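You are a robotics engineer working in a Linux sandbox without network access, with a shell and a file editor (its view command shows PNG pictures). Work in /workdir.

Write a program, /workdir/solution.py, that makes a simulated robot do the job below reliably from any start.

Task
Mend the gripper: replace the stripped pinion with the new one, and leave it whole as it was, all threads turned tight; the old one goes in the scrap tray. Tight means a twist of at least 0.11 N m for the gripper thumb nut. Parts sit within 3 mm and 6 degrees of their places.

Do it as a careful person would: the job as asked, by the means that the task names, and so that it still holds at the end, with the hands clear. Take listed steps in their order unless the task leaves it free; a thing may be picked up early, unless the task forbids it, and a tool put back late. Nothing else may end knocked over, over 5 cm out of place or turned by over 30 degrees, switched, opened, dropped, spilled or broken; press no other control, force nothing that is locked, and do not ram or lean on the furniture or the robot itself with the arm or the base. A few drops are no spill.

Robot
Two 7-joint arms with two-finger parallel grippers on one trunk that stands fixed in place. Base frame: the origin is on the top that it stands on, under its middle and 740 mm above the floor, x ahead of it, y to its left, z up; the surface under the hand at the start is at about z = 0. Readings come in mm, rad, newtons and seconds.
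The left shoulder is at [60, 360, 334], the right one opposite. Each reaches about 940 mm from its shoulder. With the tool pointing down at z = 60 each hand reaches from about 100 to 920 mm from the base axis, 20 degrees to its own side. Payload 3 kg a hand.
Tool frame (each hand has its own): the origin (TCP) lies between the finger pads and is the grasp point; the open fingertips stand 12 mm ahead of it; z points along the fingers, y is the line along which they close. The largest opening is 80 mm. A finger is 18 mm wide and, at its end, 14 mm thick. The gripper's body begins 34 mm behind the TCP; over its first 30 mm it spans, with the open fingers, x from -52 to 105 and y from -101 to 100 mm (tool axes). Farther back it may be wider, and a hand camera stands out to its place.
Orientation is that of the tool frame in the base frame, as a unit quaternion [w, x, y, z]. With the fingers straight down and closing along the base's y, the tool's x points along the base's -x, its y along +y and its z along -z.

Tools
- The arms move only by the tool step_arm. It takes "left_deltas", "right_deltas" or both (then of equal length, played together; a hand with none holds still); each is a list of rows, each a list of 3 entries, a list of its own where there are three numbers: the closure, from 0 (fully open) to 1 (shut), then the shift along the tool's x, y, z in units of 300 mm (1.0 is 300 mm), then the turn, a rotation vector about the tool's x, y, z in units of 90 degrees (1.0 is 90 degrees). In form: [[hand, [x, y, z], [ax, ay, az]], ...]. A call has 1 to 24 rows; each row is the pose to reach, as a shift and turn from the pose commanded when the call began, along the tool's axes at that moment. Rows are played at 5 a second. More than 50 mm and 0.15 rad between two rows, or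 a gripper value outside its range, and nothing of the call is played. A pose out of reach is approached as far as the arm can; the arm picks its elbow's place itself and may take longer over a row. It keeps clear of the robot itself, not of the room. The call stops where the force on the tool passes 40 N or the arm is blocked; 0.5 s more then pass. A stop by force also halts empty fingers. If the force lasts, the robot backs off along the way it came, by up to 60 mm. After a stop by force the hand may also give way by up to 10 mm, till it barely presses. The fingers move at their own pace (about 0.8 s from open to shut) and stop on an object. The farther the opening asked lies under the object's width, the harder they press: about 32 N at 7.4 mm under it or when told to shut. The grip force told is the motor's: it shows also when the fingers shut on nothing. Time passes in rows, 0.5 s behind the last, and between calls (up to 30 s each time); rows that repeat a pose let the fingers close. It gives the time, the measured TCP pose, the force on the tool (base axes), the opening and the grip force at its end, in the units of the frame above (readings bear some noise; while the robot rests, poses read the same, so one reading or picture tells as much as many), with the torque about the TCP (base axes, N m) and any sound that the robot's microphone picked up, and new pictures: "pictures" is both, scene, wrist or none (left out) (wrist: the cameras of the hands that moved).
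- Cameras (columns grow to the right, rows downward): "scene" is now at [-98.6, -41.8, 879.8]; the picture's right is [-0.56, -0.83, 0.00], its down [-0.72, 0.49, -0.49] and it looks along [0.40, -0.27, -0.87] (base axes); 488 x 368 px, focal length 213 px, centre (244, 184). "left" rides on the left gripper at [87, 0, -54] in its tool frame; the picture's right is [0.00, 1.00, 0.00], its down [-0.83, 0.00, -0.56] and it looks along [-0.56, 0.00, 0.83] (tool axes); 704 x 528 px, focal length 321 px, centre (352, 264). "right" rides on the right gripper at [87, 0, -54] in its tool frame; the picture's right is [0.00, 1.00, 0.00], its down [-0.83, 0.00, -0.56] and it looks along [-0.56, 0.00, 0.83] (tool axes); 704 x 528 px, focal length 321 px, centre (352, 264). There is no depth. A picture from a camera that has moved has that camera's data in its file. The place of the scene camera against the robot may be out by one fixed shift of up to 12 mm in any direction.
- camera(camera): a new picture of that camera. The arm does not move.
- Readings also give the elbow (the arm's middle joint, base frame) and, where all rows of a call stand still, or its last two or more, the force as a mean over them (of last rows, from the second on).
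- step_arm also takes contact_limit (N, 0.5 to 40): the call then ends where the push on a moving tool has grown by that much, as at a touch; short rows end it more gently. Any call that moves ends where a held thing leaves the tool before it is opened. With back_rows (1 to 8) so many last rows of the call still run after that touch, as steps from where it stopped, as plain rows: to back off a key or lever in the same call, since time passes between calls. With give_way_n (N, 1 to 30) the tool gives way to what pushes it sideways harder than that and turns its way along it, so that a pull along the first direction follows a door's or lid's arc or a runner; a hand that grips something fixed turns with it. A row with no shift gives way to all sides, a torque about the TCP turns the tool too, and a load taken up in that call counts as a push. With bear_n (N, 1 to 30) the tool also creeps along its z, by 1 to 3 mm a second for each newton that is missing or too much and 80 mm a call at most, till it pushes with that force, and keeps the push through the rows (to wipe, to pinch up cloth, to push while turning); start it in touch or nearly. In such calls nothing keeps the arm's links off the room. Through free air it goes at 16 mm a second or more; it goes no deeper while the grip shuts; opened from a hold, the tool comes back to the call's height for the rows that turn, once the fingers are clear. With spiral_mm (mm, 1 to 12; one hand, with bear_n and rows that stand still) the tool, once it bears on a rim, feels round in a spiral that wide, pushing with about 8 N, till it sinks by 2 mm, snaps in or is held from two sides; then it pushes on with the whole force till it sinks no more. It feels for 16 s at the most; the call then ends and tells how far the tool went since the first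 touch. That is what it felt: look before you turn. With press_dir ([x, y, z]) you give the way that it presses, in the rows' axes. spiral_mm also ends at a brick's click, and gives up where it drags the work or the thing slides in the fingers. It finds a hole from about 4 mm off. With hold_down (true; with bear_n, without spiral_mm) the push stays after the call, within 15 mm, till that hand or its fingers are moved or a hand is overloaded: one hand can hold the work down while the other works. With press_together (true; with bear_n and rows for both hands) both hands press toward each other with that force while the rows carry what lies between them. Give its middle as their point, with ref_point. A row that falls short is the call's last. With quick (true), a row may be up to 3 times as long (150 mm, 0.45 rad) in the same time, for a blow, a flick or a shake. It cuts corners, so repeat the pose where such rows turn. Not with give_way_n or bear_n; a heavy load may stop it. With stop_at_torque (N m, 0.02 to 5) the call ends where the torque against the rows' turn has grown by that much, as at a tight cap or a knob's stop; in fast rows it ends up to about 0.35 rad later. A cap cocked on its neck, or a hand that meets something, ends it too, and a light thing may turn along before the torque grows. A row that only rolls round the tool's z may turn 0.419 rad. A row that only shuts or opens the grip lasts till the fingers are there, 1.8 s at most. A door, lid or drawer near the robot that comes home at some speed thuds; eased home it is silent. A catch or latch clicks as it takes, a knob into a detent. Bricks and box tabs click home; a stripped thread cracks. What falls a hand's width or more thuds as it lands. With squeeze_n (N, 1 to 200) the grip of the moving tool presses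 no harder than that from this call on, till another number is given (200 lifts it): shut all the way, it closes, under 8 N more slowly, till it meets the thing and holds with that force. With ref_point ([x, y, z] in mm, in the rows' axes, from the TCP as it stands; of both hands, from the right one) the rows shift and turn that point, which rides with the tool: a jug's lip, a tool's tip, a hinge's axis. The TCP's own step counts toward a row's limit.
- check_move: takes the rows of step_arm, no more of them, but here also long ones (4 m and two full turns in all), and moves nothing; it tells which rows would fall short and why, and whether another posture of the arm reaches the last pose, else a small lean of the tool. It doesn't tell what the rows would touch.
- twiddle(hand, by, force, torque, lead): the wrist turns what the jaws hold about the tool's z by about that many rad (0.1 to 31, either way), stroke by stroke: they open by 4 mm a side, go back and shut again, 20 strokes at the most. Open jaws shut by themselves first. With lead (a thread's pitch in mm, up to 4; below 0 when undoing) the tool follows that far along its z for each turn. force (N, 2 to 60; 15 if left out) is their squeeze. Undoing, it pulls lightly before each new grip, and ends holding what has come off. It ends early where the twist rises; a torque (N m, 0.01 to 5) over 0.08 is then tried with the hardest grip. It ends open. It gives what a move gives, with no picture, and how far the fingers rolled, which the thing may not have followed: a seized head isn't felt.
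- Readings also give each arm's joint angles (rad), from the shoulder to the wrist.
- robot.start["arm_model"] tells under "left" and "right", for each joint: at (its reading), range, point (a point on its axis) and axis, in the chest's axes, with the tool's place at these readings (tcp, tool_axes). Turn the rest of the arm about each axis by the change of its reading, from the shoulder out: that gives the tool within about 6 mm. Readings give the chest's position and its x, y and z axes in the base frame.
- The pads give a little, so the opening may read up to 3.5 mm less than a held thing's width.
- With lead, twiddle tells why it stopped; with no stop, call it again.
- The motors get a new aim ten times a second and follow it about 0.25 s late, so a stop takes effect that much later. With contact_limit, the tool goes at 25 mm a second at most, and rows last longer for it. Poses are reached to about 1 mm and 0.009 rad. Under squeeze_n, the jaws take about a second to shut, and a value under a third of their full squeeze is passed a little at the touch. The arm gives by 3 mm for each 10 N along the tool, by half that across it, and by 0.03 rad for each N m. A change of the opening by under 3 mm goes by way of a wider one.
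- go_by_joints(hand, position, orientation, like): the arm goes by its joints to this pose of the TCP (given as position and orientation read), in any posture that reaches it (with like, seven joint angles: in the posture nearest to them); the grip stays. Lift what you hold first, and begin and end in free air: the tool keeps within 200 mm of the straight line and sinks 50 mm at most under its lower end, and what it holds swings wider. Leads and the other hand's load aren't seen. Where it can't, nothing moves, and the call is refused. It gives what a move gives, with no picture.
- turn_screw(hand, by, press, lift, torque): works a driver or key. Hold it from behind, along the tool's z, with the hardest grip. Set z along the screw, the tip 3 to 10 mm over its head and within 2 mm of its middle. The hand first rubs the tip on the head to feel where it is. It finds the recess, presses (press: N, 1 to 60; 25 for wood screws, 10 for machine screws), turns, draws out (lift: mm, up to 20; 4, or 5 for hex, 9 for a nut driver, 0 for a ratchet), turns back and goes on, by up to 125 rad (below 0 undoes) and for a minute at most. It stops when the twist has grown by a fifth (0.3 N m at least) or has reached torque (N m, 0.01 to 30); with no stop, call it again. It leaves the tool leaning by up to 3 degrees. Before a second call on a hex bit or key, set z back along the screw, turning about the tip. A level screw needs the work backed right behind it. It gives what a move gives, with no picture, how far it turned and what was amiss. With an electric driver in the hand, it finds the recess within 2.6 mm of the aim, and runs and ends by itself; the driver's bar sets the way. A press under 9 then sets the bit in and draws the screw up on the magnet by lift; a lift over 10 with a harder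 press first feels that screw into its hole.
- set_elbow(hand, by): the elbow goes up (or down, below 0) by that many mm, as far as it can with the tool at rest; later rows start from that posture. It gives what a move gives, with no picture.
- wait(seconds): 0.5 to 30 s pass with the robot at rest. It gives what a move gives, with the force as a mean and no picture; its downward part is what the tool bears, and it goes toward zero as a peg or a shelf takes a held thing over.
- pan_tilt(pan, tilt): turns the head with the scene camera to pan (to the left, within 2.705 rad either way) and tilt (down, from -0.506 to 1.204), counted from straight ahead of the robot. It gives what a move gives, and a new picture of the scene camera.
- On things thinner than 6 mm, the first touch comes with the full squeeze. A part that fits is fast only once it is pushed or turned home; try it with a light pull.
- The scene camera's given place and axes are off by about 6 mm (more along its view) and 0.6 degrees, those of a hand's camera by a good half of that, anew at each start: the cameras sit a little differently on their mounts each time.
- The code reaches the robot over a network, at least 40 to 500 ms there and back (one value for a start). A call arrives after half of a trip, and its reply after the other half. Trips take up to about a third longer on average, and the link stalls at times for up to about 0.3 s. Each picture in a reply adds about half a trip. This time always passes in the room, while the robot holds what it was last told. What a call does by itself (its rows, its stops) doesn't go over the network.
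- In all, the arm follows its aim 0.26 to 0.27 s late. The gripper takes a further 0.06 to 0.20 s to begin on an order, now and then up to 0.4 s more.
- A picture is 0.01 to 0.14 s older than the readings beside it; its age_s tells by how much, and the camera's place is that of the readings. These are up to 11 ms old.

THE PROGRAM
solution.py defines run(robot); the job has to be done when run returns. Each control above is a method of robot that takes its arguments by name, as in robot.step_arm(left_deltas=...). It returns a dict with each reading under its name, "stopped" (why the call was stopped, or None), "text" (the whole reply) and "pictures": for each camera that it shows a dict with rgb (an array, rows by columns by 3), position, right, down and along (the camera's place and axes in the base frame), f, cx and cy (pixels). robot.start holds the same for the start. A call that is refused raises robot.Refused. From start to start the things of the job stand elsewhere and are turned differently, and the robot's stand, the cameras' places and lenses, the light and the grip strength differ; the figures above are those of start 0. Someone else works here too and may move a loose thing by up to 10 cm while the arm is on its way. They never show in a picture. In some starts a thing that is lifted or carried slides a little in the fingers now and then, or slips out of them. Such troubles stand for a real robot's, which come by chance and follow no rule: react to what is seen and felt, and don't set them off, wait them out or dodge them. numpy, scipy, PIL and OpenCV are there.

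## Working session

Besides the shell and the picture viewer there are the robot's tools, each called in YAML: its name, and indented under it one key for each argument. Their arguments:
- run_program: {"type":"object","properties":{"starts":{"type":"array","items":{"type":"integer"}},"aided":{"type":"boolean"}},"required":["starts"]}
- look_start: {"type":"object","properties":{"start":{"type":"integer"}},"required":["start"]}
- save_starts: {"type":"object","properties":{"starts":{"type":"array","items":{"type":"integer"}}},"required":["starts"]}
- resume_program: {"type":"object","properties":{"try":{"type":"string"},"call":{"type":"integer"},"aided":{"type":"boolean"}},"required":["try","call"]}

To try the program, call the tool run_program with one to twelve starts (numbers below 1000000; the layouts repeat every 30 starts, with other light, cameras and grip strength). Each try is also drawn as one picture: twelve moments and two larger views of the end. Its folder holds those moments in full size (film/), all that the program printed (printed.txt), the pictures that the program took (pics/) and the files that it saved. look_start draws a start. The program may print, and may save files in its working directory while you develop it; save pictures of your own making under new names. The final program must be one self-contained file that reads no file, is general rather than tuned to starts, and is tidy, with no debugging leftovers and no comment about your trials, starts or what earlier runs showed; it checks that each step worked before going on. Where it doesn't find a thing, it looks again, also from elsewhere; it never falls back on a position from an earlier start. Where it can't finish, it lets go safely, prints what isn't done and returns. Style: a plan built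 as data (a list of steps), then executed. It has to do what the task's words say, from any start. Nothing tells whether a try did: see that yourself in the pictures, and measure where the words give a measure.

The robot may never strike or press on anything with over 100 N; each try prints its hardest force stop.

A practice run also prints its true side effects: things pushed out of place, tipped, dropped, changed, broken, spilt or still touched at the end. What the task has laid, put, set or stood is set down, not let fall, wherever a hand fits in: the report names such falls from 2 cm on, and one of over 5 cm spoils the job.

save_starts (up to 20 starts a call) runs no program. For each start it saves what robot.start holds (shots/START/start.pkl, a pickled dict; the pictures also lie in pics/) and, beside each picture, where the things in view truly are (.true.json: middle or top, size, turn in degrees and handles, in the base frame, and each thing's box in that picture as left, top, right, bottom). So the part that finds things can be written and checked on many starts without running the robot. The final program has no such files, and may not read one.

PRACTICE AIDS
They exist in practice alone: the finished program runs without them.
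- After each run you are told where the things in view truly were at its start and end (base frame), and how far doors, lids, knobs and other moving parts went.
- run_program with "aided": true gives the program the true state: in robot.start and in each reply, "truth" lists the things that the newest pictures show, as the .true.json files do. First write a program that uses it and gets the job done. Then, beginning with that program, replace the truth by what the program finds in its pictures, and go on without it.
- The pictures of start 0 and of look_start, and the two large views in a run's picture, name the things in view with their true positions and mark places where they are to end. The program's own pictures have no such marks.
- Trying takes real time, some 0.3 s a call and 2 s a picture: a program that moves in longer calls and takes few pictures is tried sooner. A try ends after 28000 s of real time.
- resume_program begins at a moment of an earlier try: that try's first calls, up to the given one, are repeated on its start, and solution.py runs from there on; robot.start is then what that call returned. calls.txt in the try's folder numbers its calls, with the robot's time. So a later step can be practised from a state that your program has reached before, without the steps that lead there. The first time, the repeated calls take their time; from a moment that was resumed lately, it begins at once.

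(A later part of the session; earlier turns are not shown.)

```bash
cd /workdir/dev; cat src/b_vision.py; cat dbg.py; cat o.sh sm.py b.sh; cat tools.py
```

```text
# ---------------------------------------------------------------- Seeing

def sample(image, pixels, order=1):
    return ndimage.map_coordinates(image, [pixels[..., 1], pixels[..., 0]], order=order)


def morph(mask, operation, size):
    kernel = cv2.getStructuringElement(cv2.MORPH_ELLIPSE, (int(size) | 1,) * 2)
    return cv2.morphologyEx(mask.astype(np.uint8), operation, kernel) > 0


def patches(mask, least):
    """The connected patches of a mask that have at least so many pixels."""
    count, labels, stats, _ = cv2.connectedComponentsWithStats(mask.astype(np.uint8))
    return [labels == k for k in range(1, count) if stats[k, cv2.CC_STAT_AREA] >= least]


class View:
    """One picture with its camera. Tints are taken against the bench's wood, which cancels the light."""
    FINE = 3

    def __init__(self, picture, mount, fingers):
        axes = Rotation.from_matrix(np.c_[picture['right'], picture['down'], picture['along']])
        self.given = frame(picture['position'], axes.as_rotvec())
        self.pose = self.given @ mount
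        self.f, self.centre = picture['f'], np.array([picture['cx'], picture['cy']]) - 0.5
        self.rgb = picture['rgb'].astype(np.float32)
        self.size = self.rgb.shape[:2]
        self.clear = self.draw(fingers, fine=1) == 0
        log = np.log(cv2.GaussianBlur(self.rgb, (0, 0), 0.8) + 6)
        tints = np.stack([log[..., 0] - log[..., 1], log[..., 1] - log[..., 2], log[..., 1]])
        woody = (abs(tints[0] - 0.23) < 0.12) & (abs(tints[1] - 0.38) < 0.2)
        if not woody.any():
            raise Fault('the bench is not in the picture')
        red, warm, self.light = tints - np.median(tints[:, woody], 1)[:, None, None]
        cool = -red - warm
        tests = {'yellow': [(warm - 0.25) / 0.12, (0.25 - red) / 0.1],
                 'orange': [(red - 0.24) / 0.1, (warm + 0.02) / 0.08],
                 'red': [(red - 0.42) / 0.15, (0.02 - warm) / 0.08],
                 'blue': [(cool - np.clip(cool, 0.3, 0.8)) / 0.2],
                 'grey': [(cool - 0.2) / 0.1, (0.8 - cool) / 0.15],
                 'black': [(cool - 0.2) / 0.1, (0.8 - cool) / 0.15, (-0.5 - self.light) / 0.2],
                 'white': [(cool - 0.15) / 0.1, (self.light + 0.45) / 0.2],
                 'wood': [(0.13 - abs(red)) / 0.05, (0.15 - abs(cool)) / 0.05 + 2 * (cool < 0)]}
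        self.colours = {name: np.clip(np.min(test, 0), -1, 1) * self.clear for name, test in tests.items()}

    def project(self, points, camera=None):
        rays = carry(inv(self.pose if camera is None else camera), points)
        return self.centre + self.f * rays[..., :2] / np.maximum(rays[..., 2:], 1)

    def ray(self, pixel):
        ray = self.pose[:3, :3] @ np.r_[(pixel - self.centre) / self.f, 1]
        return ray / norm(ray)

    def on_level(self, pixel, z):
        ray = self.ray(pixel)
        return self.pose[:3, 3] + ray * (z - self.pose[2, 3]) / min(ray[2], -1e-3)

    def draw(self, solids, bores=(), fine=FINE):
        """The mask of what the solids cover, at `fine` times the picture's size."""
        def hull(points):
            pixels = (self.project(points.reshape(-1, 3)) + 0.5) * fine - 0.5
            return cv2.convexHull(np.clip(pixels, -1e4, 1e4).astype(np.float32))

        mask = np.zeros(np.multiply(self.size, fine), np.uint8)
        for solid in solids:
            cv2.fillConvexPoly(mask, np.int32(np.round(hull(solid))), 1)
        for low, high in bores:
            area, through = cv2.intersectConvexConvex(hull(low), hull(high))
            if area > 0:
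                cv2.fillConvexPoly(mask, np.int32(np.round(through)), 0)
        return mask

    def cover(self, shape, pose):
        return (self.draw([carry(pose, solid) for solid in shape.solids], fine=1) > 0) & self.clear

    def share(self, shape, pose):
        """How much of what the shape would cover here has its colour."""
        cover = self.cover(shape, pose)
        return (cover & (self.colours[shape.colour] > 0)).sum() / max(cover.sum(), 1)

    def sightings(self, shape):
        """(likeness, rough pose) of the patches on the bench that could be the shape, the best first."""
        by_wood = morph(morph(self.colours['wood'] > 0, cv2.MORPH_OPEN, 5), cv2.MORPH_DILATE, 11)
        mask = np.zeros(self.size, bool)
        for patch in patches(self.colours[shape.colour] > 0, 25):
            if by_wood[morph(patch, cv2.MORPH_GRADIENT, 3)].mean() > 0.15:
                mask |= patch
        found = []
        for group in patches(morph(mask, cv2.MORPH_DILATE, 0.7 * shape.radius * self.f / self.pose[2, 3]), 60):
            hull = cv2.convexHull(cv2.findNonZero(np.uint8(group & mask)))
            patch = cv2.fillConvexPoly(np.zeros(self.size, np.uint8), hull, 1) > 0
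            x, y, _ = self.on_level(np.array(ndimage.center_of_mass(patch))[::-1], shape.height / 2)
            poses = [flat(x, y, 0, yaw) for yaw in shape.yaws]
            likeness = [(cover & patch).sum() / (cover | patch).sum() for cover in (self.cover(shape, p) for p in poses)]
            if max(likeness) > 0.35:
                found.append((max(likeness), poses[np.argmax(likeness)]))
        return sorted(found, key=lambda sighting: -sighting[0])

    def outline(self, shape, pose, reach):
        """Seek the picture's edges within `reach` pixels of the shape's outline.

        Gives the shape's points that have an edge, their normals in the picture, where the edges
        lie along these, and how many points were tried.
        """
        on_rims = shape.rims is not None and reach <= 3
        points, tangents = shape.rims if on_rims else shape.edges
        at = self.project(carry(pose, points))
        along = self.project(carry(pose, points + 0.1 * tangents)) - at
        normal = along[:, ::-1] * (1, -1) / (norm(along, axis=1)[:, None] + 1e-9)
        keep = sample(self.clear, at, 0)
        if not on_rims:
            mask = self.draw([carry(pose, s) for s in shape.solids], [carry(pose, b) for b in shape.bores])
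            inner, outer = (sample(mask, (at + s * normal + 0.5) * self.FINE - 0.5, 0).astype(int) for s in (-0.4, 0.4))
            keep &= inner != outer
            normal *= (inner - outer)[:, None]
        points, at, normal = points[keep], at[keep], normal[keep]

        steps = np.arange(-reach - 2, reach + 2.01, 0.25)
        across = at[:, None] + steps[:, None] * normal[:, None]
        colour = sample(self.colours[shape.colour], across)
        slope = sum(ndimage.gaussian_filter1d(sample(self.rgb[..., c], across), 2.5, order=1) ** 2 for c in range(3))
        shifts, middle = steps[8:-8], slope[:, 8:-8]
        if on_rims:
            peak = (middle >= slope[:, 7:-9]) & (middle > slope[:, 9:-7]) & (middle > 1)
            score = peak * middle ** 0.5 * np.exp(-(shifts / reach) ** 2) * (colour.max(1, keepdims=True) > 0)
        else:
            total = np.cumsum(colour, 1)
            inside, outside = (total[:, 8:-8] - total[:, :-16]) / 8, (total[:, 8:-8] - total[:, 16:]) / 8
            score = (np.minimum(inside, outside) > 0.1) * (inside + outside + 0.5 - 0.5 * abs(shifts) / reach)
        rough = shifts[score.argmax(1)]
        weight = slope ** 2 * np.exp(-((steps - rough[:, None]) / (0.8 if on_rims else 1.5)) ** 4) + 1e-30
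        place = (at * normal).sum(1) + weight @ steps / weight.sum(1)
        found = score.max(1) > 0
        return points[found], normal[found], place[found], len(points)


@dataclass
class Match:
    pose: np.ndarray
    quality: float
    good: bool
    mount: np.ndarray


ON_LEVEL = (10, 10, 0, 0, 0, 0.2)
ANY_WAY = (10, 10, 10, 0.3, 0.3, 0.3)
NEAR, WIDE = (12, 6, 3, 2, 2), (40, 25, 12, 6, 4, 3, 2, 2)


def fit(views, shape, pose, freedom, reaches=NEAR, axes=None, calibrate=False):
    """Move the shape till its outline lies on the edges in the views.

    `freedom` is the likely shift and turn along `axes` (the base's, if none are given).
    With `calibrate`, the camera's seat on the hand is fitted along with it.
    """
    axes = frame(pose[:3, 3]) if axes is None else axes
    spread = np.r_[freedom, np.array([4, 4, 4, 0.006, 0.006, 0.006]) * calibrate]
    free = np.flatnonzero(spread)

    def unpack(x):
        move = np.zeros(12)
        move[free] = x * spread[free]
        return axes @ frame(move[:3], move[3:6]) @ inv(axes) @ pose, frame(move[6:9], move[9:])

    def cameras(mount):
        return [view.given @ mount if calibrate else view.pose for view in views]

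    def misfit(x):
        moved, mount = unpack(x)
        return np.concatenate([(view.project(carry(moved, points), camera) * normal).sum(1) - place
                               for view, camera, (points, normal, place, _) in zip(views, cameras(mount), edges)])

    def cost(x, scale):
        error = misfit(x)
        return np.r_[error / (1 + (error / scale) ** 2) ** 0.25 / 1.5, x]

    x = np.zeros(len(free))
    for reach in reaches:
        edges = [view.outline(shape, unpack(x)[0], reach) for view in views]
        x = least_squares(cost, x, max_nfev=12, args=(0.25 * reach,)).x
        for view, camera in zip(views, cameras(unpack(x)[1])):
            view.pose = camera
    quality = (abs(misfit(x)) < 1.2).sum() / max(sum(edge[3] for edge in edges), 20)
    return Match(unpack(x)[0], quality, quality >= shape.fair, unpack(x)[1])


def best(matches):
    return max(matches, key=lambda match: match.quality)


class Bench:
    """A map from the overview: where the bench is bare, and how high things stand on it."""
    CELL = 5
    LEAFLET_SLOPE, LEAFLET_TOP, CLUTTER_TOP = 1.9, 280, 75

    def __init__(self, views, housing):
        self.cells = np.moveaxis(np.mgrid[100:750:self.CELL, -750:750:self.CELL, :1], 0, -1)[:, :, 0].astype(float)
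        seen, taken, white, dull = np.zeros((4, *self.cells.shape[:2]), bool)
        for view in views:
            pixels = view.project(self.cells)
            edges = ndimage.gaussian_gradient_magnitude(cv2.medianBlur(view.light, 5), 1.5)
            plain = (view.colours['wood'] > 0) & (edges < 0.045)
            seen |= sample(view.clear, pixels, 0)
            taken |= sample(morph(view.clear & ~plain, cv2.MORPH_DILATE, 3), pixels, 0)
            beside = view.draw([carry(housing, prism(circle(75), 0, 110))], fine=1) == 0
            white |= sample(view.colours['white'] * beside, pixels) > 0
            dull |= sample(view.colours['grey'], pixels) > 0
        self.room = ndimage.distance_transform_edt(np.pad(seen & ~taken, 1))[1:-1, 1:-1] * self.CELL

        ahead = self.cells[..., 0] > 220
        clutter = morph(dull, cv2.MORPH_OPEN, 5) & ahead & (norm(self.cells - housing[:3, 3], axis=2) > 230)
        sheets = morph(ndimage.binary_fill_holes(morph(white & ahead, cv2.MORPH_CLOSE, 3)), cv2.MORPH_OPEN, 9)
        behind = np.cumsum(sum(patches(sheets, 600), np.zeros_like(seen)), 0) > 0
        behind = ndimage.grey_closing(behind, size=(1, 31))
        ramp = np.minimum(np.cumsum(behind, 0) * self.CELL * self.LEAFLET_SLOPE, self.LEAFLET_TOP)
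        self.heights = np.maximum(ndimage.maximum_filter1d(ramp, 7, axis=1), clutter * ~behind * self.CLUTTER_TOP)
        self.tops = np.dstack([self.cells[..., :2], self.heights])[self.heights > 0]



# ======== development tracing
import pickle, traceback, functools
np.set_printoptions(precision=1, suppress=True, linewidth=220)
_out = None; _depth = 0; _now = dict(t=0, truth=[], q=0, n=0, calls=0); _looks = []; _job = None
def P(*a):
    global _out
    _out = _out or open('out.txt', 'w')
    print('%6.1f c%-4d' % (_now['t'], _now['calls']), ' ' * _depth, *a, file=_out, flush=True)
_NAMES = {'gripper housing': 'gripper housing', 'scrap tray': 'scrap tray', 'first thumb nut': 'gripper thumb nut', 'second thumb nut': 'gripper thumb nut',
          'bearing bridge': 'bearing bridge', 'stripped pinion': 'stripped pinion', 'new pinion': 'pinion'}
def _ps(p): return '(%.1f %.1f %.1f y%.1f t%.0f)' % (*p[:3, 3], np.degrees(heading(p)), np.degrees(min(tilt(p), PI - tilt(p)) if p[2, 2] < -.5 else tilt(p)))
def _err(thing, pose=None):
    pose = thing.pose if pose is None else pose
    c = carry(pose, (0, 0, 33 if thing.shape is HOUSING else thing.shape.height / 2))
    ts = [t for t in _now['truth'] if t['name'] == _NAMES[thing.name]]
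    if not ts: return 'notruth'
    t = min(ts, key=lambda t: norm(c - t['centre']))
    dy = np.degrees(wrap(heading(pose) - np.radians(t['yaw'] + (90 if thing.shape is BRIDGE else 0)), thing.shape.period)) if thing.shape.period else 0
    return 'err%s y%.0f T%d' % (c - t['centre'], dy, t['tilt'])
def _s(a):
    if isinstance(a, Thing): return a.name
    if isinstance(a, Hand): return a.side
    if isinstance(a, np.ndarray): return _ps(a) if a.shape == (4, 4) else str(a)
    if isinstance(a, (float, np.floating)): return '%.2f' % a
    if isinstance(a, (int, str, bool, np.bool_, type(None))): return str(a)
    if isinstance(a, tuple): return ','.join(map(_s, a))
    return '.'
def _trace(cls, name, before=True, after=None):
    f = getattr(cls, name)
    @functools.wraps(f)
    def g(self, *a, **k):
        global _depth
        head = name + ' ' + ' '.join(map(_s, a))
        if before: P(head)
        _depth += 1
        try: r = f(self, *a, **k)
        finally: _depth -= 1
        if after: P(('' if before else head) + ' ->', _s(r), after(self, *a))
        return r
    setattr(cls, name, g)
_fit = fit
def fit(*a, **k):
    m = _fit(*a, **k); _now['q'] = m.quality; return m
_best = best
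def best(ms):
    m = _best(ms); _now['q'] = m.quality; return m
_look = Hand.look
def _look2(self):
    v = _look(self); _now['truth'] = self.reply.get('truth', []); _now['n'] += 1
    p = self.reply['pictures'][self.side]
    _looks.append(dict(n=_now['n'], t=_now['t'], side=self.side, pose=self.pose, width=self.width, mount=self.mount, truth=_now['truth'], load=self.load and self.load.name, hold=self.hold,
                       housing=_job.housing.pose, parts={q.name: q.pose for q in _job.parts}, pic={**p, 'rgb': cv2.imencode('.jpg', p['rgb'], [cv2.IMWRITE_JPEG_QUALITY, 98, cv2.IMWRITE_JPEG_SAMPLING_FACTOR, cv2.IMWRITE_JPEG_SAMPLING_FACTOR_444])[1]}))
    with open('looks.pkl', 'ab') as f: pickle.dump(_looks[-1], f)
    return v
Hand.look = _look2
_q = lambda: 'q%.2f #%d' % (_now['q'], _now['n'])
def _jaws(s):
    return 'jaws' + str([round(float((inv(s.housing.pose) @ np.r_[t['centre'], 1])[0]), 1) for t in _now['truth'] if 'jaw' in t['name']])
for _n in ('remove', 'scrap', 'install', 'run_down', 'tighten', 'inspect', 'withdraw', 'recover', 'find', 'fetch', 'put_down', 'put_in', 'take_out', 'pick_up', 'unscrew', 'note_state', 'restore', 'shift_jaw'):
    if hasattr(Job, _n): _trace(Job, _n)
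_trace(Job, 'survey', after=lambda s: ' '.join(t.name[-6:] + _ps(t.pose) for t in (s.housing, s.tray, s.new)) + ' worker ' + s.worker.side)
_trace(Job, 'calibrate', after=lambda s: '%s %s %s %s %s' % (s.hand.side, _q(), s.hand.mount[:3, 3], np.degrees(rotvec(s.hand.mount)), _err(s.housing)))
_trace(Job, 'track', False, lambda s, t, v: '%s %s %s %s' % (_q(), _ps(t.pose), _err(t), _jaws(s) if t is s.housing else ''))
_trace(Job, 'examine', False, lambda s, t: '%s %s %s' % (_q(), _ps(t.pose), _err(t)))
_trace(Job, 'check_hold', False, lambda s, v: '%s hold%s %s' % (_q(), s.hand.hold[:3, 3], _err(s.hand.load, s.hand.pose @ s.hand.hold)))
_trace(Job, 'check_seat', False, lambda s, p, v: '%s %s' % (_q(), _err(p, s.housing.pose @ p.seat)))
_trace(Job, 'lift', False, lambda s, p, pose: 'w%.1f f%.0f hold%s tool%s' % (s.hand.width, s.hand.reply[s.hand.side + '_grip_force'], s.hand.hold[:3, 3], _ps(s.hand.aim)))
_trace(Job, 'let_go', False, lambda s: '')
_trace(Job, 'jaw_places', False, lambda s: '')
_trace(Job, 'in_tray', False, lambda s, p: '')
_trace(View, 'share', False, lambda s, *a: '')
_trace(Strokes, 'is_free', False, lambda s: 'depth %.0f' % s.depth)
_trace(Strokes, 'give_in', False, lambda s, t: 'span %.1f..%.1f depth %.0f' % (s.low, s.high, s.depth))
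_lf = Hand.lift_force
def _lf2(self):
    f = _lf(self); P('Fz', f, 'z', self.pose[2, 3]); return f
Hand.lift_force = _lf2
_sinit = Strokes.__init__
def _sinit2(self, hand, nut, top, low, high):
    _sinit(self, hand, nut, top, low, high); P('span %.1f..%.1f' % (low, high), 'top %.1f' % top, 'z', hand.pose[2, 3])
Strokes.__init__ = _sinit2
class _Robot:
    def __init__(self, robot): self.robot = robot; self.start = robot.start; self.Refused = robot.Refused
    def check_move(self, **k):
        _now['calls'] += 1
        r = self.robot.check_move(**k)
        if 'every row is in reach' not in r['text']: P('   x', r['text'][26:150].replace('\n', ' '))
        return r
    def set_elbow(self, **k):
        _now['calls'] += 1; j = _job.hand.joints[:3]; r = self.robot.set_elbow(**k); P('   elbow', j, r[k['hand'] + '_joint angles'][:3], r['stopped'] or ''); return r
    def go_by_joints(self, **k):
        _now['calls'] += 1; j = _job.hand.joints; r = self.robot.go_by_joints(**k); P('   joints', j, r[k['hand'] + '_joint angles'], r['stopped'] or ''); return r
    def step_arm(self, **k):
        _now['calls'] += 1
        r = self.robot.step_arm(**k); _now['t'] = r['time_s']; side = 'left' if 'left_deltas' in k else 'right'
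        o = {a: b for a, b in k.items() if 'deltas' not in a and a != 'pictures'}
        snd = [l for l in r['text'].split('\n') if 'sound' in l.lower() or 'heard' in l.lower()]
        if r['stopped'] or snd or 'bear_n' in o or o.get('stop_at_torque', 0) > .15 or 'out of reach' in r['text']:
            w, x, y, z = r[side + '_orientation']
            P('   !', o, (r['stopped'] or '')[11:62], r[side + '_position'], 'yaw %.2f' % heading(frame(turn=Rotation.from_quat([x, y, z, w]).as_rotvec())), 'F', r[side + '_wrist_force'], 'w', r[side + '_grip_width'], *snd)
        return r
def _state(job):
    keep = lambda o, ks: {k: getattr(o, k) for k in ks}
    return dict(hands=[{**keep(h, ('mount', 'calibrated', 'hold', 'aim', 'opening')), 'load': h.load and h.load.name} for h in job.hands],
                hand=job.hand and job.hand.side, worker=job.worker and job.worker.side, housing=job.housing.pose, tray=job.tray.pose,
                parts=[keep(p, ('pose', 'seat', 'fitted', 'known', 'tool', 'socket')) for p in job.parts],
                job=keep(job, ('home', 'jaw_homes', 'bad_spots')))
def _restore(job, run, call):
    with open(f'/workdir/runs/{run}/states.pkl', 'rb') as f:
        bench = pickle.load(f)
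        while True:
            c, title, st = pickle.load(f)
            if c == call: break
    job.bench = Bench.__new__(Bench); job.bench.__dict__.update(bench)
    for h, d in zip(job.hands, st['hands']):
        h.__dict__.update(d); h.load = next((p for p in job.parts if p.name == d['load']), None)
    job.hand, job.worker = (next((h for h in job.hands if h.side == st[k]), None) for k in ('hand', 'worker'))
    job.housing.pose, job.tray.pose = st['housing'], st['tray']
    for p, d in zip(job.parts, st['parts']): p.__dict__.update(d)
    job.__dict__.update(st['job']); _now['calls'] = call
    return title
def attempt(robot, title, action, *arguments):
    if _job.bench is not None and title != 'free the hand':
        with open('states.pkl', 'ab') as f:
            if f.tell() == 0: pickle.dump(_job.bench.__dict__, f)
            pickle.dump((_now['calls'], title, _state(_job)), f)
        P('STEP', title, _job.hand and _job.hand.joints[:3])
    try:
        action(*arguments)
    except (Fault, robot.Refused) as fault:
        print(f'Could not {title}: {str(fault)[:100]}'); P('FAULT', title, fault); return False
    except Exception:
        P(traceback.format_exc()); raise
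    return True
_jinit = Job.__init__
def _jinit2(self, robot):
    global _job
    _jinit(self, robot); _job = self
Job.__init__ = _jinit2
_RESUME = None
_make_plan = make_plan
def make_plan(job):
    plan = _make_plan(job)
    if _RESUME:
        titles = [t for t, *_ in plan]; first = titles.index(_restore(job, *_RESUME[:2]))
        plan = plan[first:first + _RESUME[2]]
    return plan
_run = run
def run(robot):
    _run(_Robot(robot)); P('END', 'drift', _ps(inv(_job.home) @ _job.housing.pose) if _job.home is not None else '')
#!/bin/bash
# o.sh START [from] [to]: trace of the newest run of a start, without reach checks
grep -v "   x " $(ls -d /workdir/runs/*_start$1 | tail -1)/out.txt | sed 's/   */ /g' | cut -c1-${W:-170} | sed -n "${2:-1},${3:-200}p"
import sys,re,glob
for d in sorted(glob.glob('/workdir/runs/%s_start*'%sys.argv[1]),key=lambda d:int(d.split('start')[1])):
    L=open(d+'/out.txt').read().split('\n'); out=[]; last=None; step=''
    for l in L:
        if 'survey' not in l and 'worker' in l: out.append(l.split('worker ')[1][0].upper())
        if 'STEP' in l: step=''.join(w[0] for w in l.split('STEP ')[1].split('[')[0].replace('the ','').split())
        m=re.search(r'track gripper housing . -> True q\S+ #\d+ \((\S+) (\S+) \S+ y(\S+)',l)
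        if m:
            y=float(m[3])
            if last is not None and abs(y-last)>2.5: out.append('%+.0f'%((y-last+90)%180-90))
            last=y
        if 'span' in l: a,b=map(float,re.search(r'span (\S+)\.\.(\S+)',l).groups()); out.append('[%s %.1f]'%(step,b-a) if b-a<3.1 else '[%s]'%step)
        if 'jaw_places' in l: out.append('J'+re.sub(r'\s+',' ',l.split('->')[1].strip()))
        if 'shift_jaw' in l: out.append('shift')
        if 'bear_n' in l: out.append('rub:'+step+'@%s'%re.search(r'\[\S+ \S+ (\S+)\]',l)[1])
        if 'give_in' in l: out.append('halt')
        if '   elbow' in l: out.append('e')
        if '   joints' in l: out.append('JOINTS')
        if 'left the tool' in l or 'slipped' in l: out.append('DROP')
        if 'FAULT' in l: out.append('F!')
        if 'END' in l: out.append(l.split()[0]+'s '+l.split('drift')[1])
    print(d.split('_')[1],' '.join(out))
#!/bin/bash
# b.sh: clean build; b.sh dbg.py [more]: with tracing
cd /workdir/dev; cat src/*.py "$@" > ../solution.py; cd ..; python3 -c "import solution" && wc -l solution.py
import pickle,glob,json,time,numpy as np
np.set_printoptions(precision=2,suppress=True,linewidth=200)
for f in sorted(glob.glob('/workdir/dev/src/*.py')): exec(compile(open(f).read(),f,'exec'))
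from data import load,pic,T,S
CAM=frame((87,0,-54)); CAM[:3,:3]=np.c_[[0,1,0],[-.8273,0,-.5618],[-.5618,0,.8273]]
def view_of(p,width=80,mount=np.eye(4)):
    c=np.eye(4); c[:3,:3]=np.c_[p['right'],p['down'],p['along']]; c[:3,3]=p['position']; tool=c@inv(CAM); w=width/2-2
    f=[carry(tool,s*np.array([1,k,1])) for k in (1,-1) for s in (prism(oblong(12.5,11,y=w+9.5),-9,15.5),prism(oblong(14,17,y=w+22),-40,-6,oblong(13,11,y=w+11)))]
    return View(p,mount,f)
def sheet(ims,cols,size=400,out='/tmp/m1.png',h=None):
    h=h or size
    W=np.zeros((h*((len(ims)+cols-1)//cols),size*cols,3),np.uint8)
    for k,im in enumerate(ims):
        s=min(size/im.shape[1],h/im.shape[0]); im=cv2.resize(im,None,fx=s,fy=s,interpolation=cv2.INTER_AREA if s<1 else cv2.INTER_CUBIC)[:h,:size]
        W[k//cols*h:k//cols*h+im.shape[0],k%cols*size:k%cols*size+im.shape[1]]=im
    cv2.imwrite(out,W[...,::-1])
def dots(v,shape,pose,pad=25,k=4,reach=3):
    p,n,d,_=v.outline(shape,pose,reach); at=v.project(carry(pose,p)); e=at+n*(d-(at*n).sum(1))[:,None]
    al=v.project(carry(pose,shape.points)); lo=np.maximum(al.min(0)-pad,0).astype(int); hi=(al.max(0)+pad).astype(int)
    im=cv2.resize(np.uint8(255*(v.rgb[lo[1]:hi[1],lo[0]:hi[0]]/255.)**.6),None,fx=k,fy=k,interpolation=cv2.INTER_CUBIC)
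    for a,b in zip(at,e):
        cv2.circle(im,tuple(np.int32((a-lo+.5)*k)),2,(0,255,255),-1); cv2.circle(im,tuple(np.int32((b-lo+.5)*k)),2,(255,0,255),-1)
    return im
def looks(run):
    L=[]
    with open(f'/workdir/runs/{run}/looks.pkl','rb') as f:
        while True:
            try: L.append(pickle.load(f))
            except EOFError: return L
def lview(l):
    p={**l['pic'],'rgb':cv2.imdecode(l['pic']['rgb'],1)}; y=l['width']/2
    class R: pass
    h=Hand.__new__(Hand); h.side=l['side']; h.pose=l['pose']; h.width=l['width']; h.mount=l['mount']; h.reply={'pictures':{l['side']:p}}; h.follow=lambda *a,**k:None; h.aim=None
    return Hand.look(h)
def jawx(l):
    tr=l['truth']; h=[t for t in tr if t['name']=='gripper housing']; j=[t for t in tr if 'jaw' in t['name']]
    pin=[t for t in tr if 'pinion' in t['name'] and 'board' not in t['name'] and 44<t['centre'][2]<52]
    if len(j)<2: return None
    d=np.array(j[0]['centre'][:2])-j[1]['centre'][:2]; a=np.radians(j[0]['yaw'])
    return round(float(d@[np.cos(a),np.sin(a)])/2,1), j[0]['yaw'], [int(wrap(p['yaw']-j[0]['yaw'],30)) for p in pin]
```

```bash
cd /workdir/dev; python3 sm.py 029; echo; tail -30 /workdir/runs/029_start75/out.txt | cut -c1-200; echo; tail -12 /workdir/runs/029_start87/out.txt | cut -c1-200
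```

```text
start60 L J[-0.1 0. ] [toftn] [tostn] DROP F! +6 DROP F! J[-0.9 0.1] rub:pinp@63.4 [softn] -4 rub:sostn@75.7 [sostn] +4 [tftn] [tstn] J[-0.8 -1.6] shift -10 J[-1. -1.] 1038.5s  (-8.1 -4.7 0.0 y1.9 t0)
start63 R J[ 0.5 -0.2] [toftn] e +3 [tostn] e +11 DROP DROP F! F! F! F! F! 739.4s  (-7.7 -1.4 0.0 y14.2 t0)
start68 L J[ 0.1 -0.1] [toftn] [tostn 2.4] +3 DROP DROP F! F! F! F! F! 1131.7s  (-3.6 1.7 0.0 y3.6 t0)
start73 R J[-0.3 -0.1] [toftn 2.4] [toftn 2.0] halt +9 [tostn] e J[-0.9 -0.5] rub:pinp@62.5 [softn 2.4] -5 [sostn] [tftn 1.8] [tstn] J[-2. -1.5] shift J[-0.1 -1.5] shift e J[-0.2 -0.8] 1006.0s  (-3.4 6.6 0.0 y3.6 t0)
start75 L J[-0.4 -0. ] [toftn] [tostn] +12 e J[-1. -0.8] shift -11 J[-0.5 -0.6] rub:pinp@61.6 [softn] -13 rub:sostn@77.1 [sostn] -10 [tftn] +3 [tstn] J[-2.3 -1.1] shift +17 J[-2.2 -0.8] shift J[-0.5 -0.7] F! F! F! F! F! F! 1167.3s  (-9.3 -0.4 0.0 y-0.4 t0)
start77 L J[ 0.2 -0.2] [toftn 2.4] [tostn] +13 J[-0.5 -0.2] shift e -8 J[0.4 0. ] rub:pinp@63.1 rub:softn@76.5 [softn 1.8] -5 rub:sostn@76.7 [sostn] -11 [tftn] [tstn] e J[-0.9 -0. ] shift +12 J[ 0.2 -0. ] 1306.0s  (-6.6 -10.7 0.0 y0.0 t0)
start79 R J[-0.1 -0. ] [toftn] e e +6 [tostn] e +3 J[-1.3 -1. ] rub:pinp@62.5 [softn] e -5 rub:sostn@82.0 rub:sostn@82.1 rub:sostn@82.1 rub:sostn@76.2 rub:sostn@75.9 [sostn] e e [tftn] e e [tstn] e +7 J[-2.4 -2.9] shift e -6 J[-2.2 -1.9] shift J[-0.1 -1.6] shift J[-0. -0.3] 1342.2s  (-8.0 10.3 0.0 y1.9 t0)
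start82 L J[-0.1 0.1] [toftn] [tostn] +3 J[1.1 0.3] shift J[-0.2 0.3] rub:pinp@62.3 [softn] -6 [sostn] +3 [tftn] -6 [tstn] J[-3.7 -3.1] shift +6 J[-2.2 -3.1] shift J[-2. -0.5] shift J[ 0.3 -0.5] 1183.3s  (-6.8 2.3 0.0 y0.6 t0)
start86 L J[-0. -0.2] [toftn 1.8] DROP DROP F! [tostn] +10 J[-0.8 0.1] rub:pinp@62.6 rub:pobb@61.8 [softn 1.4] -4 [sostn] e [tftn 1.4] [tstn] J[-5. -3.3] shift -4 J[-1.5 -3.2] shift J[-1.5 0.3] shift J[0.1 0.3] 1264.0s  (-5.9 -8.1 0.0 y1.7 t0)
start87 L J[-0. -0.1] [toftn] [tostn] +11 J[-0.2 0.4] [softn] -3 rub:sostn@76.7 [sostn] -6 [tftn] [tstn] e J[-1.1 0.2] F! F! F! F! F! F! 955.1s  (-5.8 -3.8 0.0 y-0.4 t0)

1162.3 c897       x : row 12, 13 (row 12: joint 2, 7 at its end (1 is at the shoulder); short by 10.0 mm and 1.274 rad; another posture of the a
1162.3 c898       x : row 12, 13, 14 (row 12: joint 2, 7 at its end (1 is at the shoulder); short by 10.0 mm and 1.309 rad; another posture of t
1162.3 c899       x : row 14, 15 (row 14: joint 2, 7 at its end (1 is at the shoulder); short by 9.0 mm and 1.292 rad; another posture of the ar
1162.3 c900       x : row 14, 15, 16 (row 14: joint 2, 7 at its end (1 is at the shoulder); short by 8.0 mm and 1.326 rad; another posture of th
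1162.3 c900   FAULT take the hands away the arm finds no way
1162.3 c900   recover 
1164.0 c901   STEP take the hands away [0.599, 0.902, 0.808]
1164.0 c901   withdraw 
1164.0 c902       x : row 12, 13 (row 12: joint 2, 7 at its end (1 is at the shoulder); short by 10.0 mm and 1.274 rad; another posture of the a
1164.0 c903       x : row 12, 13, 14 (row 12: joint 2, 7 at its end (1 is at the shoulder); short by 10.0 mm and 1.309 rad; another posture of t
1164.0 c904       x : row 14, 15 (row 14: joint 2, 7 at its end (1 is at the shoulder); short by 9.0 mm and 1.292 rad; another posture of the ar
1164.0 c905       x : row 14, 15, 16 (row 14: joint 2, 7 at its end (1 is at the shoulder); short by 8.0 mm and 1.326 rad; another posture of th
1164.0 c905   FAULT take the hands away the arm finds no way
1164.0 c905   recover 
1165.6 c906   STEP take the hands away [0.599, 0.902, 0.808]
1165.6 c906   withdraw 
1165.6 c907       x : row 12, 13 (row 12: joint 2, 7 at its end (1 is at the shoulder); short by 10.0 mm and 1.274 rad; another posture of the a
1165.6 c908       x : row 12, 13, 14 (row 12: joint 2, 7 at its end (1 is at the shoulder); short by 10.0 mm and 1.309 rad; another posture of t
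1165.6 c909       x : row 14, 15 (row 14: joint 2, 7 at its end (1 is at the shoulder); short by 9.0 mm and 1.292 rad; another posture of the ar
1165.6 c910       x : row 14, 15, 16 (row 14: joint 2, 7 at its end (1 is at the shoulder); short by 8.0 mm and 1.326 rad; another posture of th
1165.6 c910   FAULT take the hands away the arm finds no way
1165.6 c910   recover 
1167.3 c911   STEP take the hands away [0.599, 0.902, 0.808]
1167.3 c911   withdraw 
1167.3 c912       x : row 12, 13 (row 12: joint 2, 7 at its end (1 is at the shoulder); short by 10.0 mm and 1.274 rad; another posture of the a
1167.3 c913       x : row 12, 13, 14 (row 12: joint 2, 7 at its end (1 is at the shoulder); short by 10.0 mm and 1.309 rad; another posture of t
1167.3 c914       x : row 14, 15 (row 14: joint 2, 7 at its end (1 is at the shoulder); short by 9.0 mm and 1.292 rad; another posture of the ar
1167.3 c915       x : row 14, 15, 16 (row 14: joint 2, 7 at its end (1 is at the shoulder); short by 8.0 mm and 1.326 rad; another posture of th
1167.3 c915   FAULT take the hands away the arm finds no way
1167.3 c915   END drift (-9.3 -0.4 0.0 y-0.4 t0)

 953.7 c811       x : row 12, 13 (row 12: joint 2, 7 at its end (1 is at the shoulder); short by 8.0 mm and 1.309 rad; another posture of the ar
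 953.7 c812       x : row 12, 13, 14 (row 12: joint 2, 7 at its end (1 is at the shoulder); short by 8.0 mm and 1.326 rad; another posture of th
 953.7 c812   FAULT take the hands away the arm finds no way
 953.7 c812   recover 
 955.1 c813   STEP take the hands away [0.654, 0.457, 0.4]
 955.1 c813   withdraw 
 955.1 c814       x : row 12, 13 (row 12: joint 2, 7 at its end (1 is at the shoulder); short by 8.0 mm and 1.292 rad; another posture of the ar
 955.1 c815       x : row 12, 13, 14 (row 12: joint 2, 7 at its end (1 is at the shoulder); short by 8.0 mm and 1.326 rad; another posture of th
 955.1 c816       x : row 12, 13 (row 12: joint 2, 7 at its end (1 is at the shoulder); short by 8.0 mm and 1.309 rad; another posture of the ar
 955.1 c817       x : row 12, 13, 14 (row 12: joint 2, 7 at its end (1 is at the shoulder); short by 8.0 mm and 1.326 rad; another posture of th
 955.1 c817   FAULT take the hands away the arm finds no way
 955.1 c817   END drift (-5.8 -3.8 0.0 y-0.4 t0)
```

```bash
cd /workdir/dev; grep -n "FAULT\|STEP" /workdir/runs/029_start63/out.txt | cut -c1-150 | head -40;  grep -n "FAULT\|STEP" /workdir/runs/029_start68/out.txt | cut -c1-150 | head -40
```

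```text
3:  14.5 c10    STEP note how the gripper stands None
10:  46.0 c32    STEP take off the first thumb nut [0.274, 0.197, 0.705]
27: 214.0 c155   STEP take off the second thumb nut [0.274, 0.113, 0.7]
44: 382.3 c282   STEP take off the bearing bridge [0.419, 0.089, 0.384]
49: 402.4 c301   FAULT take off the bearing bridge the bearing bridge slipped out of the fingers
51: 403.4 c302   STEP take off the bearing bridge [0.396, 0.222, 0.55]
310: 544.9 c627   FAULT take off the bearing bridge stopped in row 2 (left hand): the force on the tool passed its limit at 40 N (the readings are fro
312: 545.7 c628   STEP take off the bearing bridge [-1.018, 0.581, -0.269]
315: 546.7 c630   FAULT take off the bearing bridge stopped in row 2 (left hand): the force on the tool passed its limit at 40 N (the readings are fro
317: 548.0 c631   STEP take off the bearing bridge [-1.0, 0.579, -0.279]
684: 630.7 c1015  FAULT take off the bearing bridge there is no way to look there
686: 649.4 c1016  STEP take off the bearing bridge [-0.565, -0.068, -0.609]
1050: 716.0 c1388  FAULT take off the bearing bridge there is no way to look there
1052: 738.5 c1389  STEP take the hands away [0.258, -0.983, 0.154]
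3:  12.9 c10    STEP note how the gripper stands None
10:  42.7 c32    STEP take off the first thumb nut [0.527, 0.358, 0.517]
26: 207.0 c151   STEP take off the second thumb nut [0.668, 0.284, 0.476]
42: 395.9 c293   STEP take off the bearing bridge [0.335, 0.367, 0.29]
50: 418.8 c314   FAULT take off the bearing bridge the bearing bridge slipped out of the fingers
52: 420.8 c317   STEP take off the bearing bridge [0.838, 0.108, 0.241]
391: 524.9 c702   FAULT take off the bearing bridge there is no way to look there
393: 538.2 c703   STEP take off the bearing bridge [0.244, -0.162, 0.508]
1838: 616.3 c2160  FAULT take off the bearing bridge the bearing bridge is not to be found
1840: 730.9 c2161  STEP take off the bearing bridge [-2.267, 0.925, -0.52]
3285: 817.8 c3620  FAULT take off the bearing bridge the bearing bridge is not to be found
3287: 925.6 c3621  STEP take off the bearing bridge [-2.269, 0.937, -0.527]
4732:1012.8 c5080  FAULT take off the bearing bridge the bearing bridge is not to be found
4734:1118.4 c5081  STEP take the hands away [-2.274, 0.93, -0.508]
```

```bash
cd /workdir/dev; W=220 ./o.sh 63 44 100; echo; W=220 ./o.sh 68 42 90
```

```text
 382.3 c282 STEP take off the bearing bridge [0.419, 0.089, 0.384]
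 382.3 c282 remove bearing bridge
 382.3 c282 take_out bearing bridge
 385.4 c286 track gripper housing . -> True q0.67 #19 (320.2 36.6 0.0 y117.6 t0) err[ 0.2 -1.4 -0. ] y1 T0 jaws[-11.5, 15.1]
 402.4 c301 ! {} row 4 (right hand): the held thing left the tool; t [341.8, 47.9, 135.4] yaw 0.48 F [0.8, -0.1, -1.1] w 18.8
 402.4 c301 FAULT take off the bearing bridge the bearing bridge slipped out of the fingers
 402.4 c301 recover 
 403.4 c302 STEP take off the bearing bridge [0.396, 0.222, 0.55]
 403.4 c302 remove bearing bridge
 403.4 c302 find bearing bridge .
 405.8 c305 examine bearing bridge -> False q0.67 #20 (341.8 47.9 0.0 y-0.0 t0) err[ 16.8 23.9 -57.1] y-6 T25
 427.3 c374 examine bearing bridge -> False q0.67 #25 (26.7 14.4 0.0 y105.0 t0) err[-298.3 -9.6 -57.1] y-81 T25
 473.7 c563 calibrate 
 476.8 c566 track gripper housing . -> True q0.76 #27 (322.6 40.7 0.0 y117.3 t0) err[ 2.6 2.7 -0. ] y0 T0 jaws[-14.0, 11.7]
 489.1 c578 -> None left q0.66 #31 [-2.7 0.4 0.6] [-0. -0.3 -0.2] err[ 0. -0.2 -0. ] y0 T0
 489.1 c578 find bearing bridge .
 502.6 c583 examine bearing bridge -> False q0.66 #32 (302.4 1178.0 0.0 y90.0 t0) err[ -22.6 1154. -57.1] y84 T25
 507.8 c589 examine bearing bridge -> False q0.66 #34 (86.8 1089.2 0.0 y165.0 t0) err[-238.2 1065.2 -57.1] y-21 T25
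 515.0 c595 examine bearing bridge -> False q0.66 #36 (357.7 1141.8 0.0 y15.0 t0) err[ 32.7 1117.8 -57.1] y9 T25
 517.8 c598 examine bearing bridge -> False q0.66 #37 (217.6 915.5 0.0 y105.0 t0) err[-107.4 891.5 -57.1] y-81 T25
 525.4 c604 examine bearing bridge -> False q0.66 #39 (252.9 1094.0 0.0 y-0.0 t0) err[ -72.1 1070. -57.1] y-6 T25
 528.2 c606 ! {} [177.5, 1109.0, 388.5] yaw 1.42 F [0.3, -0.2, 0.2] w 80.2
 541.1 c622 examine bearing bridge -> False q0.66 #42 (264.7 1117.0 0.0 y-0.0 t0) err[ -60.3 1093. -57.1] y-6 T25
 543.7 c625 examine bearing bridge -> False q0.66 #43 (231.4 951.1 0.0 y75.0 t0) err[-93.6 927.1 -57.1] y69 T25
 544.9 c627 ! {} row 2 (left hand): the force on the tool passed its [229.1, 945.2, 77.2] yaw 1.31 F [0.3, 1.5, 0.2] w 80.2
 544.9 c627 FAULT take off the bearing bridge stopped in row 2 (left hand): the force on the tool passed its limit at 40 N (the readings are from after the stop); the commanded pose is now the measured one
 544.9 c627 recover 
 545.7 c628 STEP take off the bearing bridge [-1.018, 0.581, -0.269]
 545.7 c628 remove bearing bridge
 546.7 c630 ! {} row 2 (left hand): the force on the tool passed its [232.3, 944.6, 78.2] yaw 1.30 F [1.3, 1.5, 1.4] w 79.3
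 546.7 c630 FAULT take off the bearing bridge stopped in row 2 (left hand): the force on the tool passed its limit at 40 N (the readings are from after the stop); the commanded pose is now the measured one
 546.7 c630 recover 
 548.0 c631 STEP take off the bearing bridge [-1.0, 0.579, -0.279]
 548.0 c631 remove bearing bridge
 576.9 c638 find bearing bridge .
 616.9 c824 find bearing bridge .
 623.2 c827 examine bearing bridge -> False q0.66 #44 (218.7 833.3 0.0 y75.0 t0) err[-106.3 809.3 -57.1] y69 T25
 624.4 c829 ! {} row 2 (left hand): the force on the tool passed its [229.6, 828.1, 86.1] yaw 1.24 F [3.6, 0.9, -1.5] w 80.0
 630.7 c835 examine bearing bridge -> False q0.66 #46 (214.9 711.9 0.0 y90.0 t0) err[-110.1 687.9 -57.1] y84 T25
 630.7 c1015 FAULT take off the bearing bridge there is no way to look there
 630.7 c1015 recover 
 649.4 c1016 STEP take off the bearing bridge [-0.565, -0.068, -0.609]
 649.4 c1016 remove bearing bridge
 675.1 c1022 find bearing bridge .
 716.0 c1208 find bearing bridge .
 716.0 c1388 FAULT take off the bearing bridge there is no way to look there
 716.0 c1388 recover 
 738.5 c1389 STEP take the hands away [0.258, -0.983, 0.154]
 738.5 c1389 withdraw 
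 739.4 c1391 END drift (-7.7 -1.4 0.0 y14.2 t0)

 395.9 c293 STEP take off the bearing bridge [0.335, 0.367, 0.29]
 395.9 c293 remove bearing bridge
 395.9 c293 take_out bearing bridge
 399.5 c297 track gripper housing . -> True q0.67 #19 (331.7 -121.7 0.0 y102.1 t0) err[-0.3 0.3 -0. ] y0 T0 jaws[-14.0, 13.5]
 413.1 c309 lift bearing bridge (331.7 -121.7 47.0 y-167.9 t0) -> None w27.0 f23 hold[26.7 0. 15.6] tool(359.9 -116.8 135.0 y12.5 t0)
 413.1 c309 put_down 
 413.9 c310 check_hold . -> None q0.73 #20 hold[26.7 -0. 15.9] err[-0.6 0. 0.1] y0 T0
 418.8 c314 ! {'contact_limit': 4} row 7 (left hand): the held thing left the tool; th [216.6, 46.0, 43.5] yaw 0.00 F [0.1, 0.7, 0.2] w 18.3
 418.8 c314 FAULT take off the bearing bridge the bearing bridge slipped out of the fingers
 418.8 c314 recover 
 420.8 c317 STEP take off the bearing bridge [0.838, 0.108, 0.241]
 420.8 c317 remove bearing bridge
 420.8 c317 find bearing bridge .
 431.8 c326 examine bearing bridge -> False q-1.69 #23 (208.8 71.7 0.0 y30.0 t0) err[18.8 22.7 -0.1] y30 T0
 447.2 c338 examine bearing bridge -> False q-1.61 #27 (211.5 72.5 0.0 y30.0 t0) err[21.5 23.5 -0.1] y30 T0
 456.2 c397 examine bearing bridge -> False q-1.61 #28 (22.3 2.7 0.0 y90.0 t0) err[-167.7 -46.3 -0.1] y-90 T0
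 462.4 c402 examine bearing bridge -> False q-1.61 #29 (335.7 -99.1 0.0 y-0.0 t0) err[ 145.7 -148.1 -0.1] y0 T0
 510.2 c597 calibrate 
 512.8 c600 track gripper housing . -> True q0.75 #33 (332.6 -120.6 0.0 y102.3 t0) err[ 0.6 1.4 -0. ] y0 T0 jaws[-15.8, 12.6]
 524.9 c612 -> None right q0.82 #37 [-0.1 0.2 -4.7] [ 0.1 0.1 -0. ] err[-0.4 -0.5 -0. ] y0 T0
 524.9 c612 find bearing bridge .
 524.9 c702 FAULT take off the bearing bridge there is no way to look there
 524.9 c702 recover 
 538.2 c703 STEP take off the bearing bridge [0.244, -0.162, 0.508]
 538.2 c703 remove bearing bridge
 563.8 c709 find bearing bridge .
 602.1 c895 find bearing bridge .
 616.3 c900 examine bearing bridge -> False q0.82 #38 (-754.3 -1037.7 0.0 y15.0 t0) err[ -944.3 -1086.7 -0.1] y15 T0
 616.3 c2160 FAULT take off the bearing bridge the bearing bridge is not to be found
 616.3 c2160 recover 
 730.9 c2161 STEP take off the bearing bridge [-2.267, 0.925, -0.52]
 730.9 c2161 remove bearing bridge
 767.0 c2169 find bearing bridge .
 803.7 c2355 find bearing bridge .
 817.8 c2360 examine bearing bridge -> False q0.82 #39 (-754.3 -1037.7 0.0 y15.0 t0) err[ -944.3 -1086.7 -0.1] y15 T0
 817.8 c3620 FAULT take off the bearing bridge the bearing bridge is not to be found
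 817.8 c3620 recover 
 925.6 c3621 STEP take off the bearing bridge [-2.269, 0.937, -0.527]
 925.6 c3621 remove bearing bridge
 961.5 c3629 find bearing bridge .
 998.5 c3815 find bearing bridge .
1012.8 c3820 examine bearing bridge -> False q0.82 #40 (-754.3 -1037.7 0.0 y15.0 t0) err[ -944.3 -1086.7 -0.1] y15 T0
1012.8 c5080 FAULT take off the bearing bridge the bearing bridge is not to be found
1012.8 c5080 recover 
1118.4 c5081 STEP take the hands away [-2.274, 0.93, -0.508]
1118.4 c5081 withdraw 
1131.7 c5085 END drift (-3.6 1.7 0.0 y3.6 t0)
```

```bash
cd /workdir/dev; grep -v "   x " /workdir/runs/029_start75/out.txt | tail -32 | head -14 | cut -c1-200; grep "   x " /workdir/runs/029_start68/out.txt | sed -n '1,10p;300,305p' | cut -c1-200; ls /workdir/runs/029_start68 /workdir/runs/029_start68/film; cat /workdir/runs/029_start68/calls.txt | sed -n 300,330p | cut -c1-250
```

```text
1136.7 c865     track gripper housing . -> True q0.68 #56 (303.1 -299.1 0.0 y52.2 t0) err[-0.9 -0.1 -0. ] y0 T0 jaws[-11.9, 11.8]
1155.9 c882     track gripper housing . -> True q0.54 #57 (303.4 -299.6 0.0 y52.4 t0) err[-0.6  0.4 -0. ] y-1 T0 jaws[-12.4, 13.4]
1155.9 c882    jaw_places  -> [-0.5 -0.7] 
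1155.9 c882   STEP check the mended gripper [0.599, 0.902, 0.808]
1155.9 c882   inspect 
1158.6 c886    track gripper housing . -> True q0.55 #58 (303.4 -299.6 0.0 y52.4 t0) err[-0.6  0.4 -0. ] y-1 T0 jaws[-12.4, 13.4]
1158.6 c886    check_seat first thumb nut . -> -6.41 q0.54 #58 err[-0.3 -0.2  5.9] y0 T0
1158.6 c886    check_seat second thumb nut . -> -6.44 q1.00 #58 err[-0.9 -0.1  5.9] y0 T0
1158.6 c886   STEP take the hands away [0.599, 0.902, 0.808]
1158.6 c886   withdraw 
1158.6 c890   FAULT take the hands away the arm finds no way
1158.6 c890   recover 
1160.6 c891   STEP take the hands away [0.599, 0.902, 0.808]
1160.6 c891   withdraw 
 447.2 c339         x : row 5, 6 (row 5: the arm would meet the robot's body; short by 35.0 mm and 0.087 rad; no clear posture reaches the last po
 447.2 c340         x : row 9, 10, 11 (row 9: the arm would meet the robot's body; short by 24.0 mm and 0.0 rad; no clear posture reaches the last
 447.2 c341         x : row 6, 7, 8 (row 6: the arm would meet the robot's body; short by 10.0 mm and 0.017 rad; no clear posture reaches the last
 447.2 c342         x : row 10, 11, 12 (row 10: the arm would meet the robot's body; short by 24.0 mm and 0.0 rad; no clear posture reaches the la
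 447.2 c343         x : row 5, 6, 7 (row 5: the arm would meet the robot's body; short by 28.0 mm and 0.105 rad; no clear posture reaches the last
 447.2 c344         x : row 12, 13, 14 (row 12: the arm would meet the robot's body; short by 23.0 mm and 0.0 rad; no clear posture reaches the la
 447.2 c345         x : row 6, 7, 8 (row 6: the arm would meet the robot's body; short by 26.0 mm and 0.087 rad; no clear posture reaches the last
 447.2 c346         x : row 13, 14, 15 (row 13: the arm would meet the robot's body; short by 23.0 mm and 0.0 rad; no clear posture reaches the la
 447.2 c347         x : row 5, 6 (row 5: the arm would meet the robot's body; short by 18.0 mm and 0.017 rad; no clear posture reaches the last po
 447.2 c348         x : row 8, 9 (row 8: the arm would meet the robot's body; short by 28.0 mm and 0.0 rad; no clear posture reaches the last pose
 524.9 c674         x t: row 9, 10, 11, 12, 13, 14, 15, 16, 17, 18, 19, 20, 21 (row 9: joint 2, 7 at its end (1 is at the shoulder); short by 17.0
 524.9 c675         x t: row 19, 20, 21, 22, 23 (row 19: joint 7 at its end (1 is at the shoulder); short by 43.0 mm and 2.496 rad; another postur
 524.9 c676         x t: row 9, 10, 11, 12, 13, 14, 15, 16, 17, 18, 19, 20 (row 9: joint 7 at its end (1 is at the shoulder); short by 21.0 mm and
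 524.9 c677         x t: row 16, 17, 18, 19, 20, 21, 22 (row 16: joint 7 at its end (1 is at the shoulder); short by 33.0 mm and 2.007 rad; anothe
 524.9 c678         x t: row 9, 10, 11, 12, 13, 14, 15, 16, 17, 18, 19, 20, 21, 22 (row 9: joint 2, 7 at its end (1 is at the shoulder); short by 
 524.9 c679         x t: row 17, 18, 19, 20, 21, 22 (row 17: joint 7 at its end (1 is at the shoulder); short by 37.0 mm and 2.251 rad; no clear p
/workdir/runs/029_start68:
calls.txt
film
film.png
looks.pkl
out.txt
pics
printed.txt
solution.py
states.pkl

/workdir/runs/029_start68/film:
00_0s.png
01_46s.png
02_81s.png
03_131s.png
04_183s.png
05_283s.png
06_391s.png
07_570s.png
08_667s.png
09_824s.png
10_962s.png
11_1132s.png
300 402.4 s step_arm
301 403.1 s step_arm
302 403.9 s step_arm
303 404.7 s step_arm
304 407.0 s step_arm
305 407.8 s step_arm
306 408.6 s step_arm
307 409.8 s step_arm
308 411.7 s step_arm
309 413.1 s step_arm
310 413.9 s step_arm
311 414.1 s check_move
312 414.1 s check_move
313 416.9 s step_arm
314 418.8 s step_arm
315 419.7 s step_arm
316 419.8 s check_move
317 420.8 s step_arm
318 420.8 s check_move
319 423.2 s step_arm
320 424.0 s step_arm
321 424.1 s check_move
322 426.3 s step_arm
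323 427.1 s step_arm
324 427.3 s check_move
325 431.0 s step_arm
326 431.8 s step_arm
327 433.9 s check_move
328 436.2 s step_arm
329 437.0 s step_arm
330 437.2 s check_move
```

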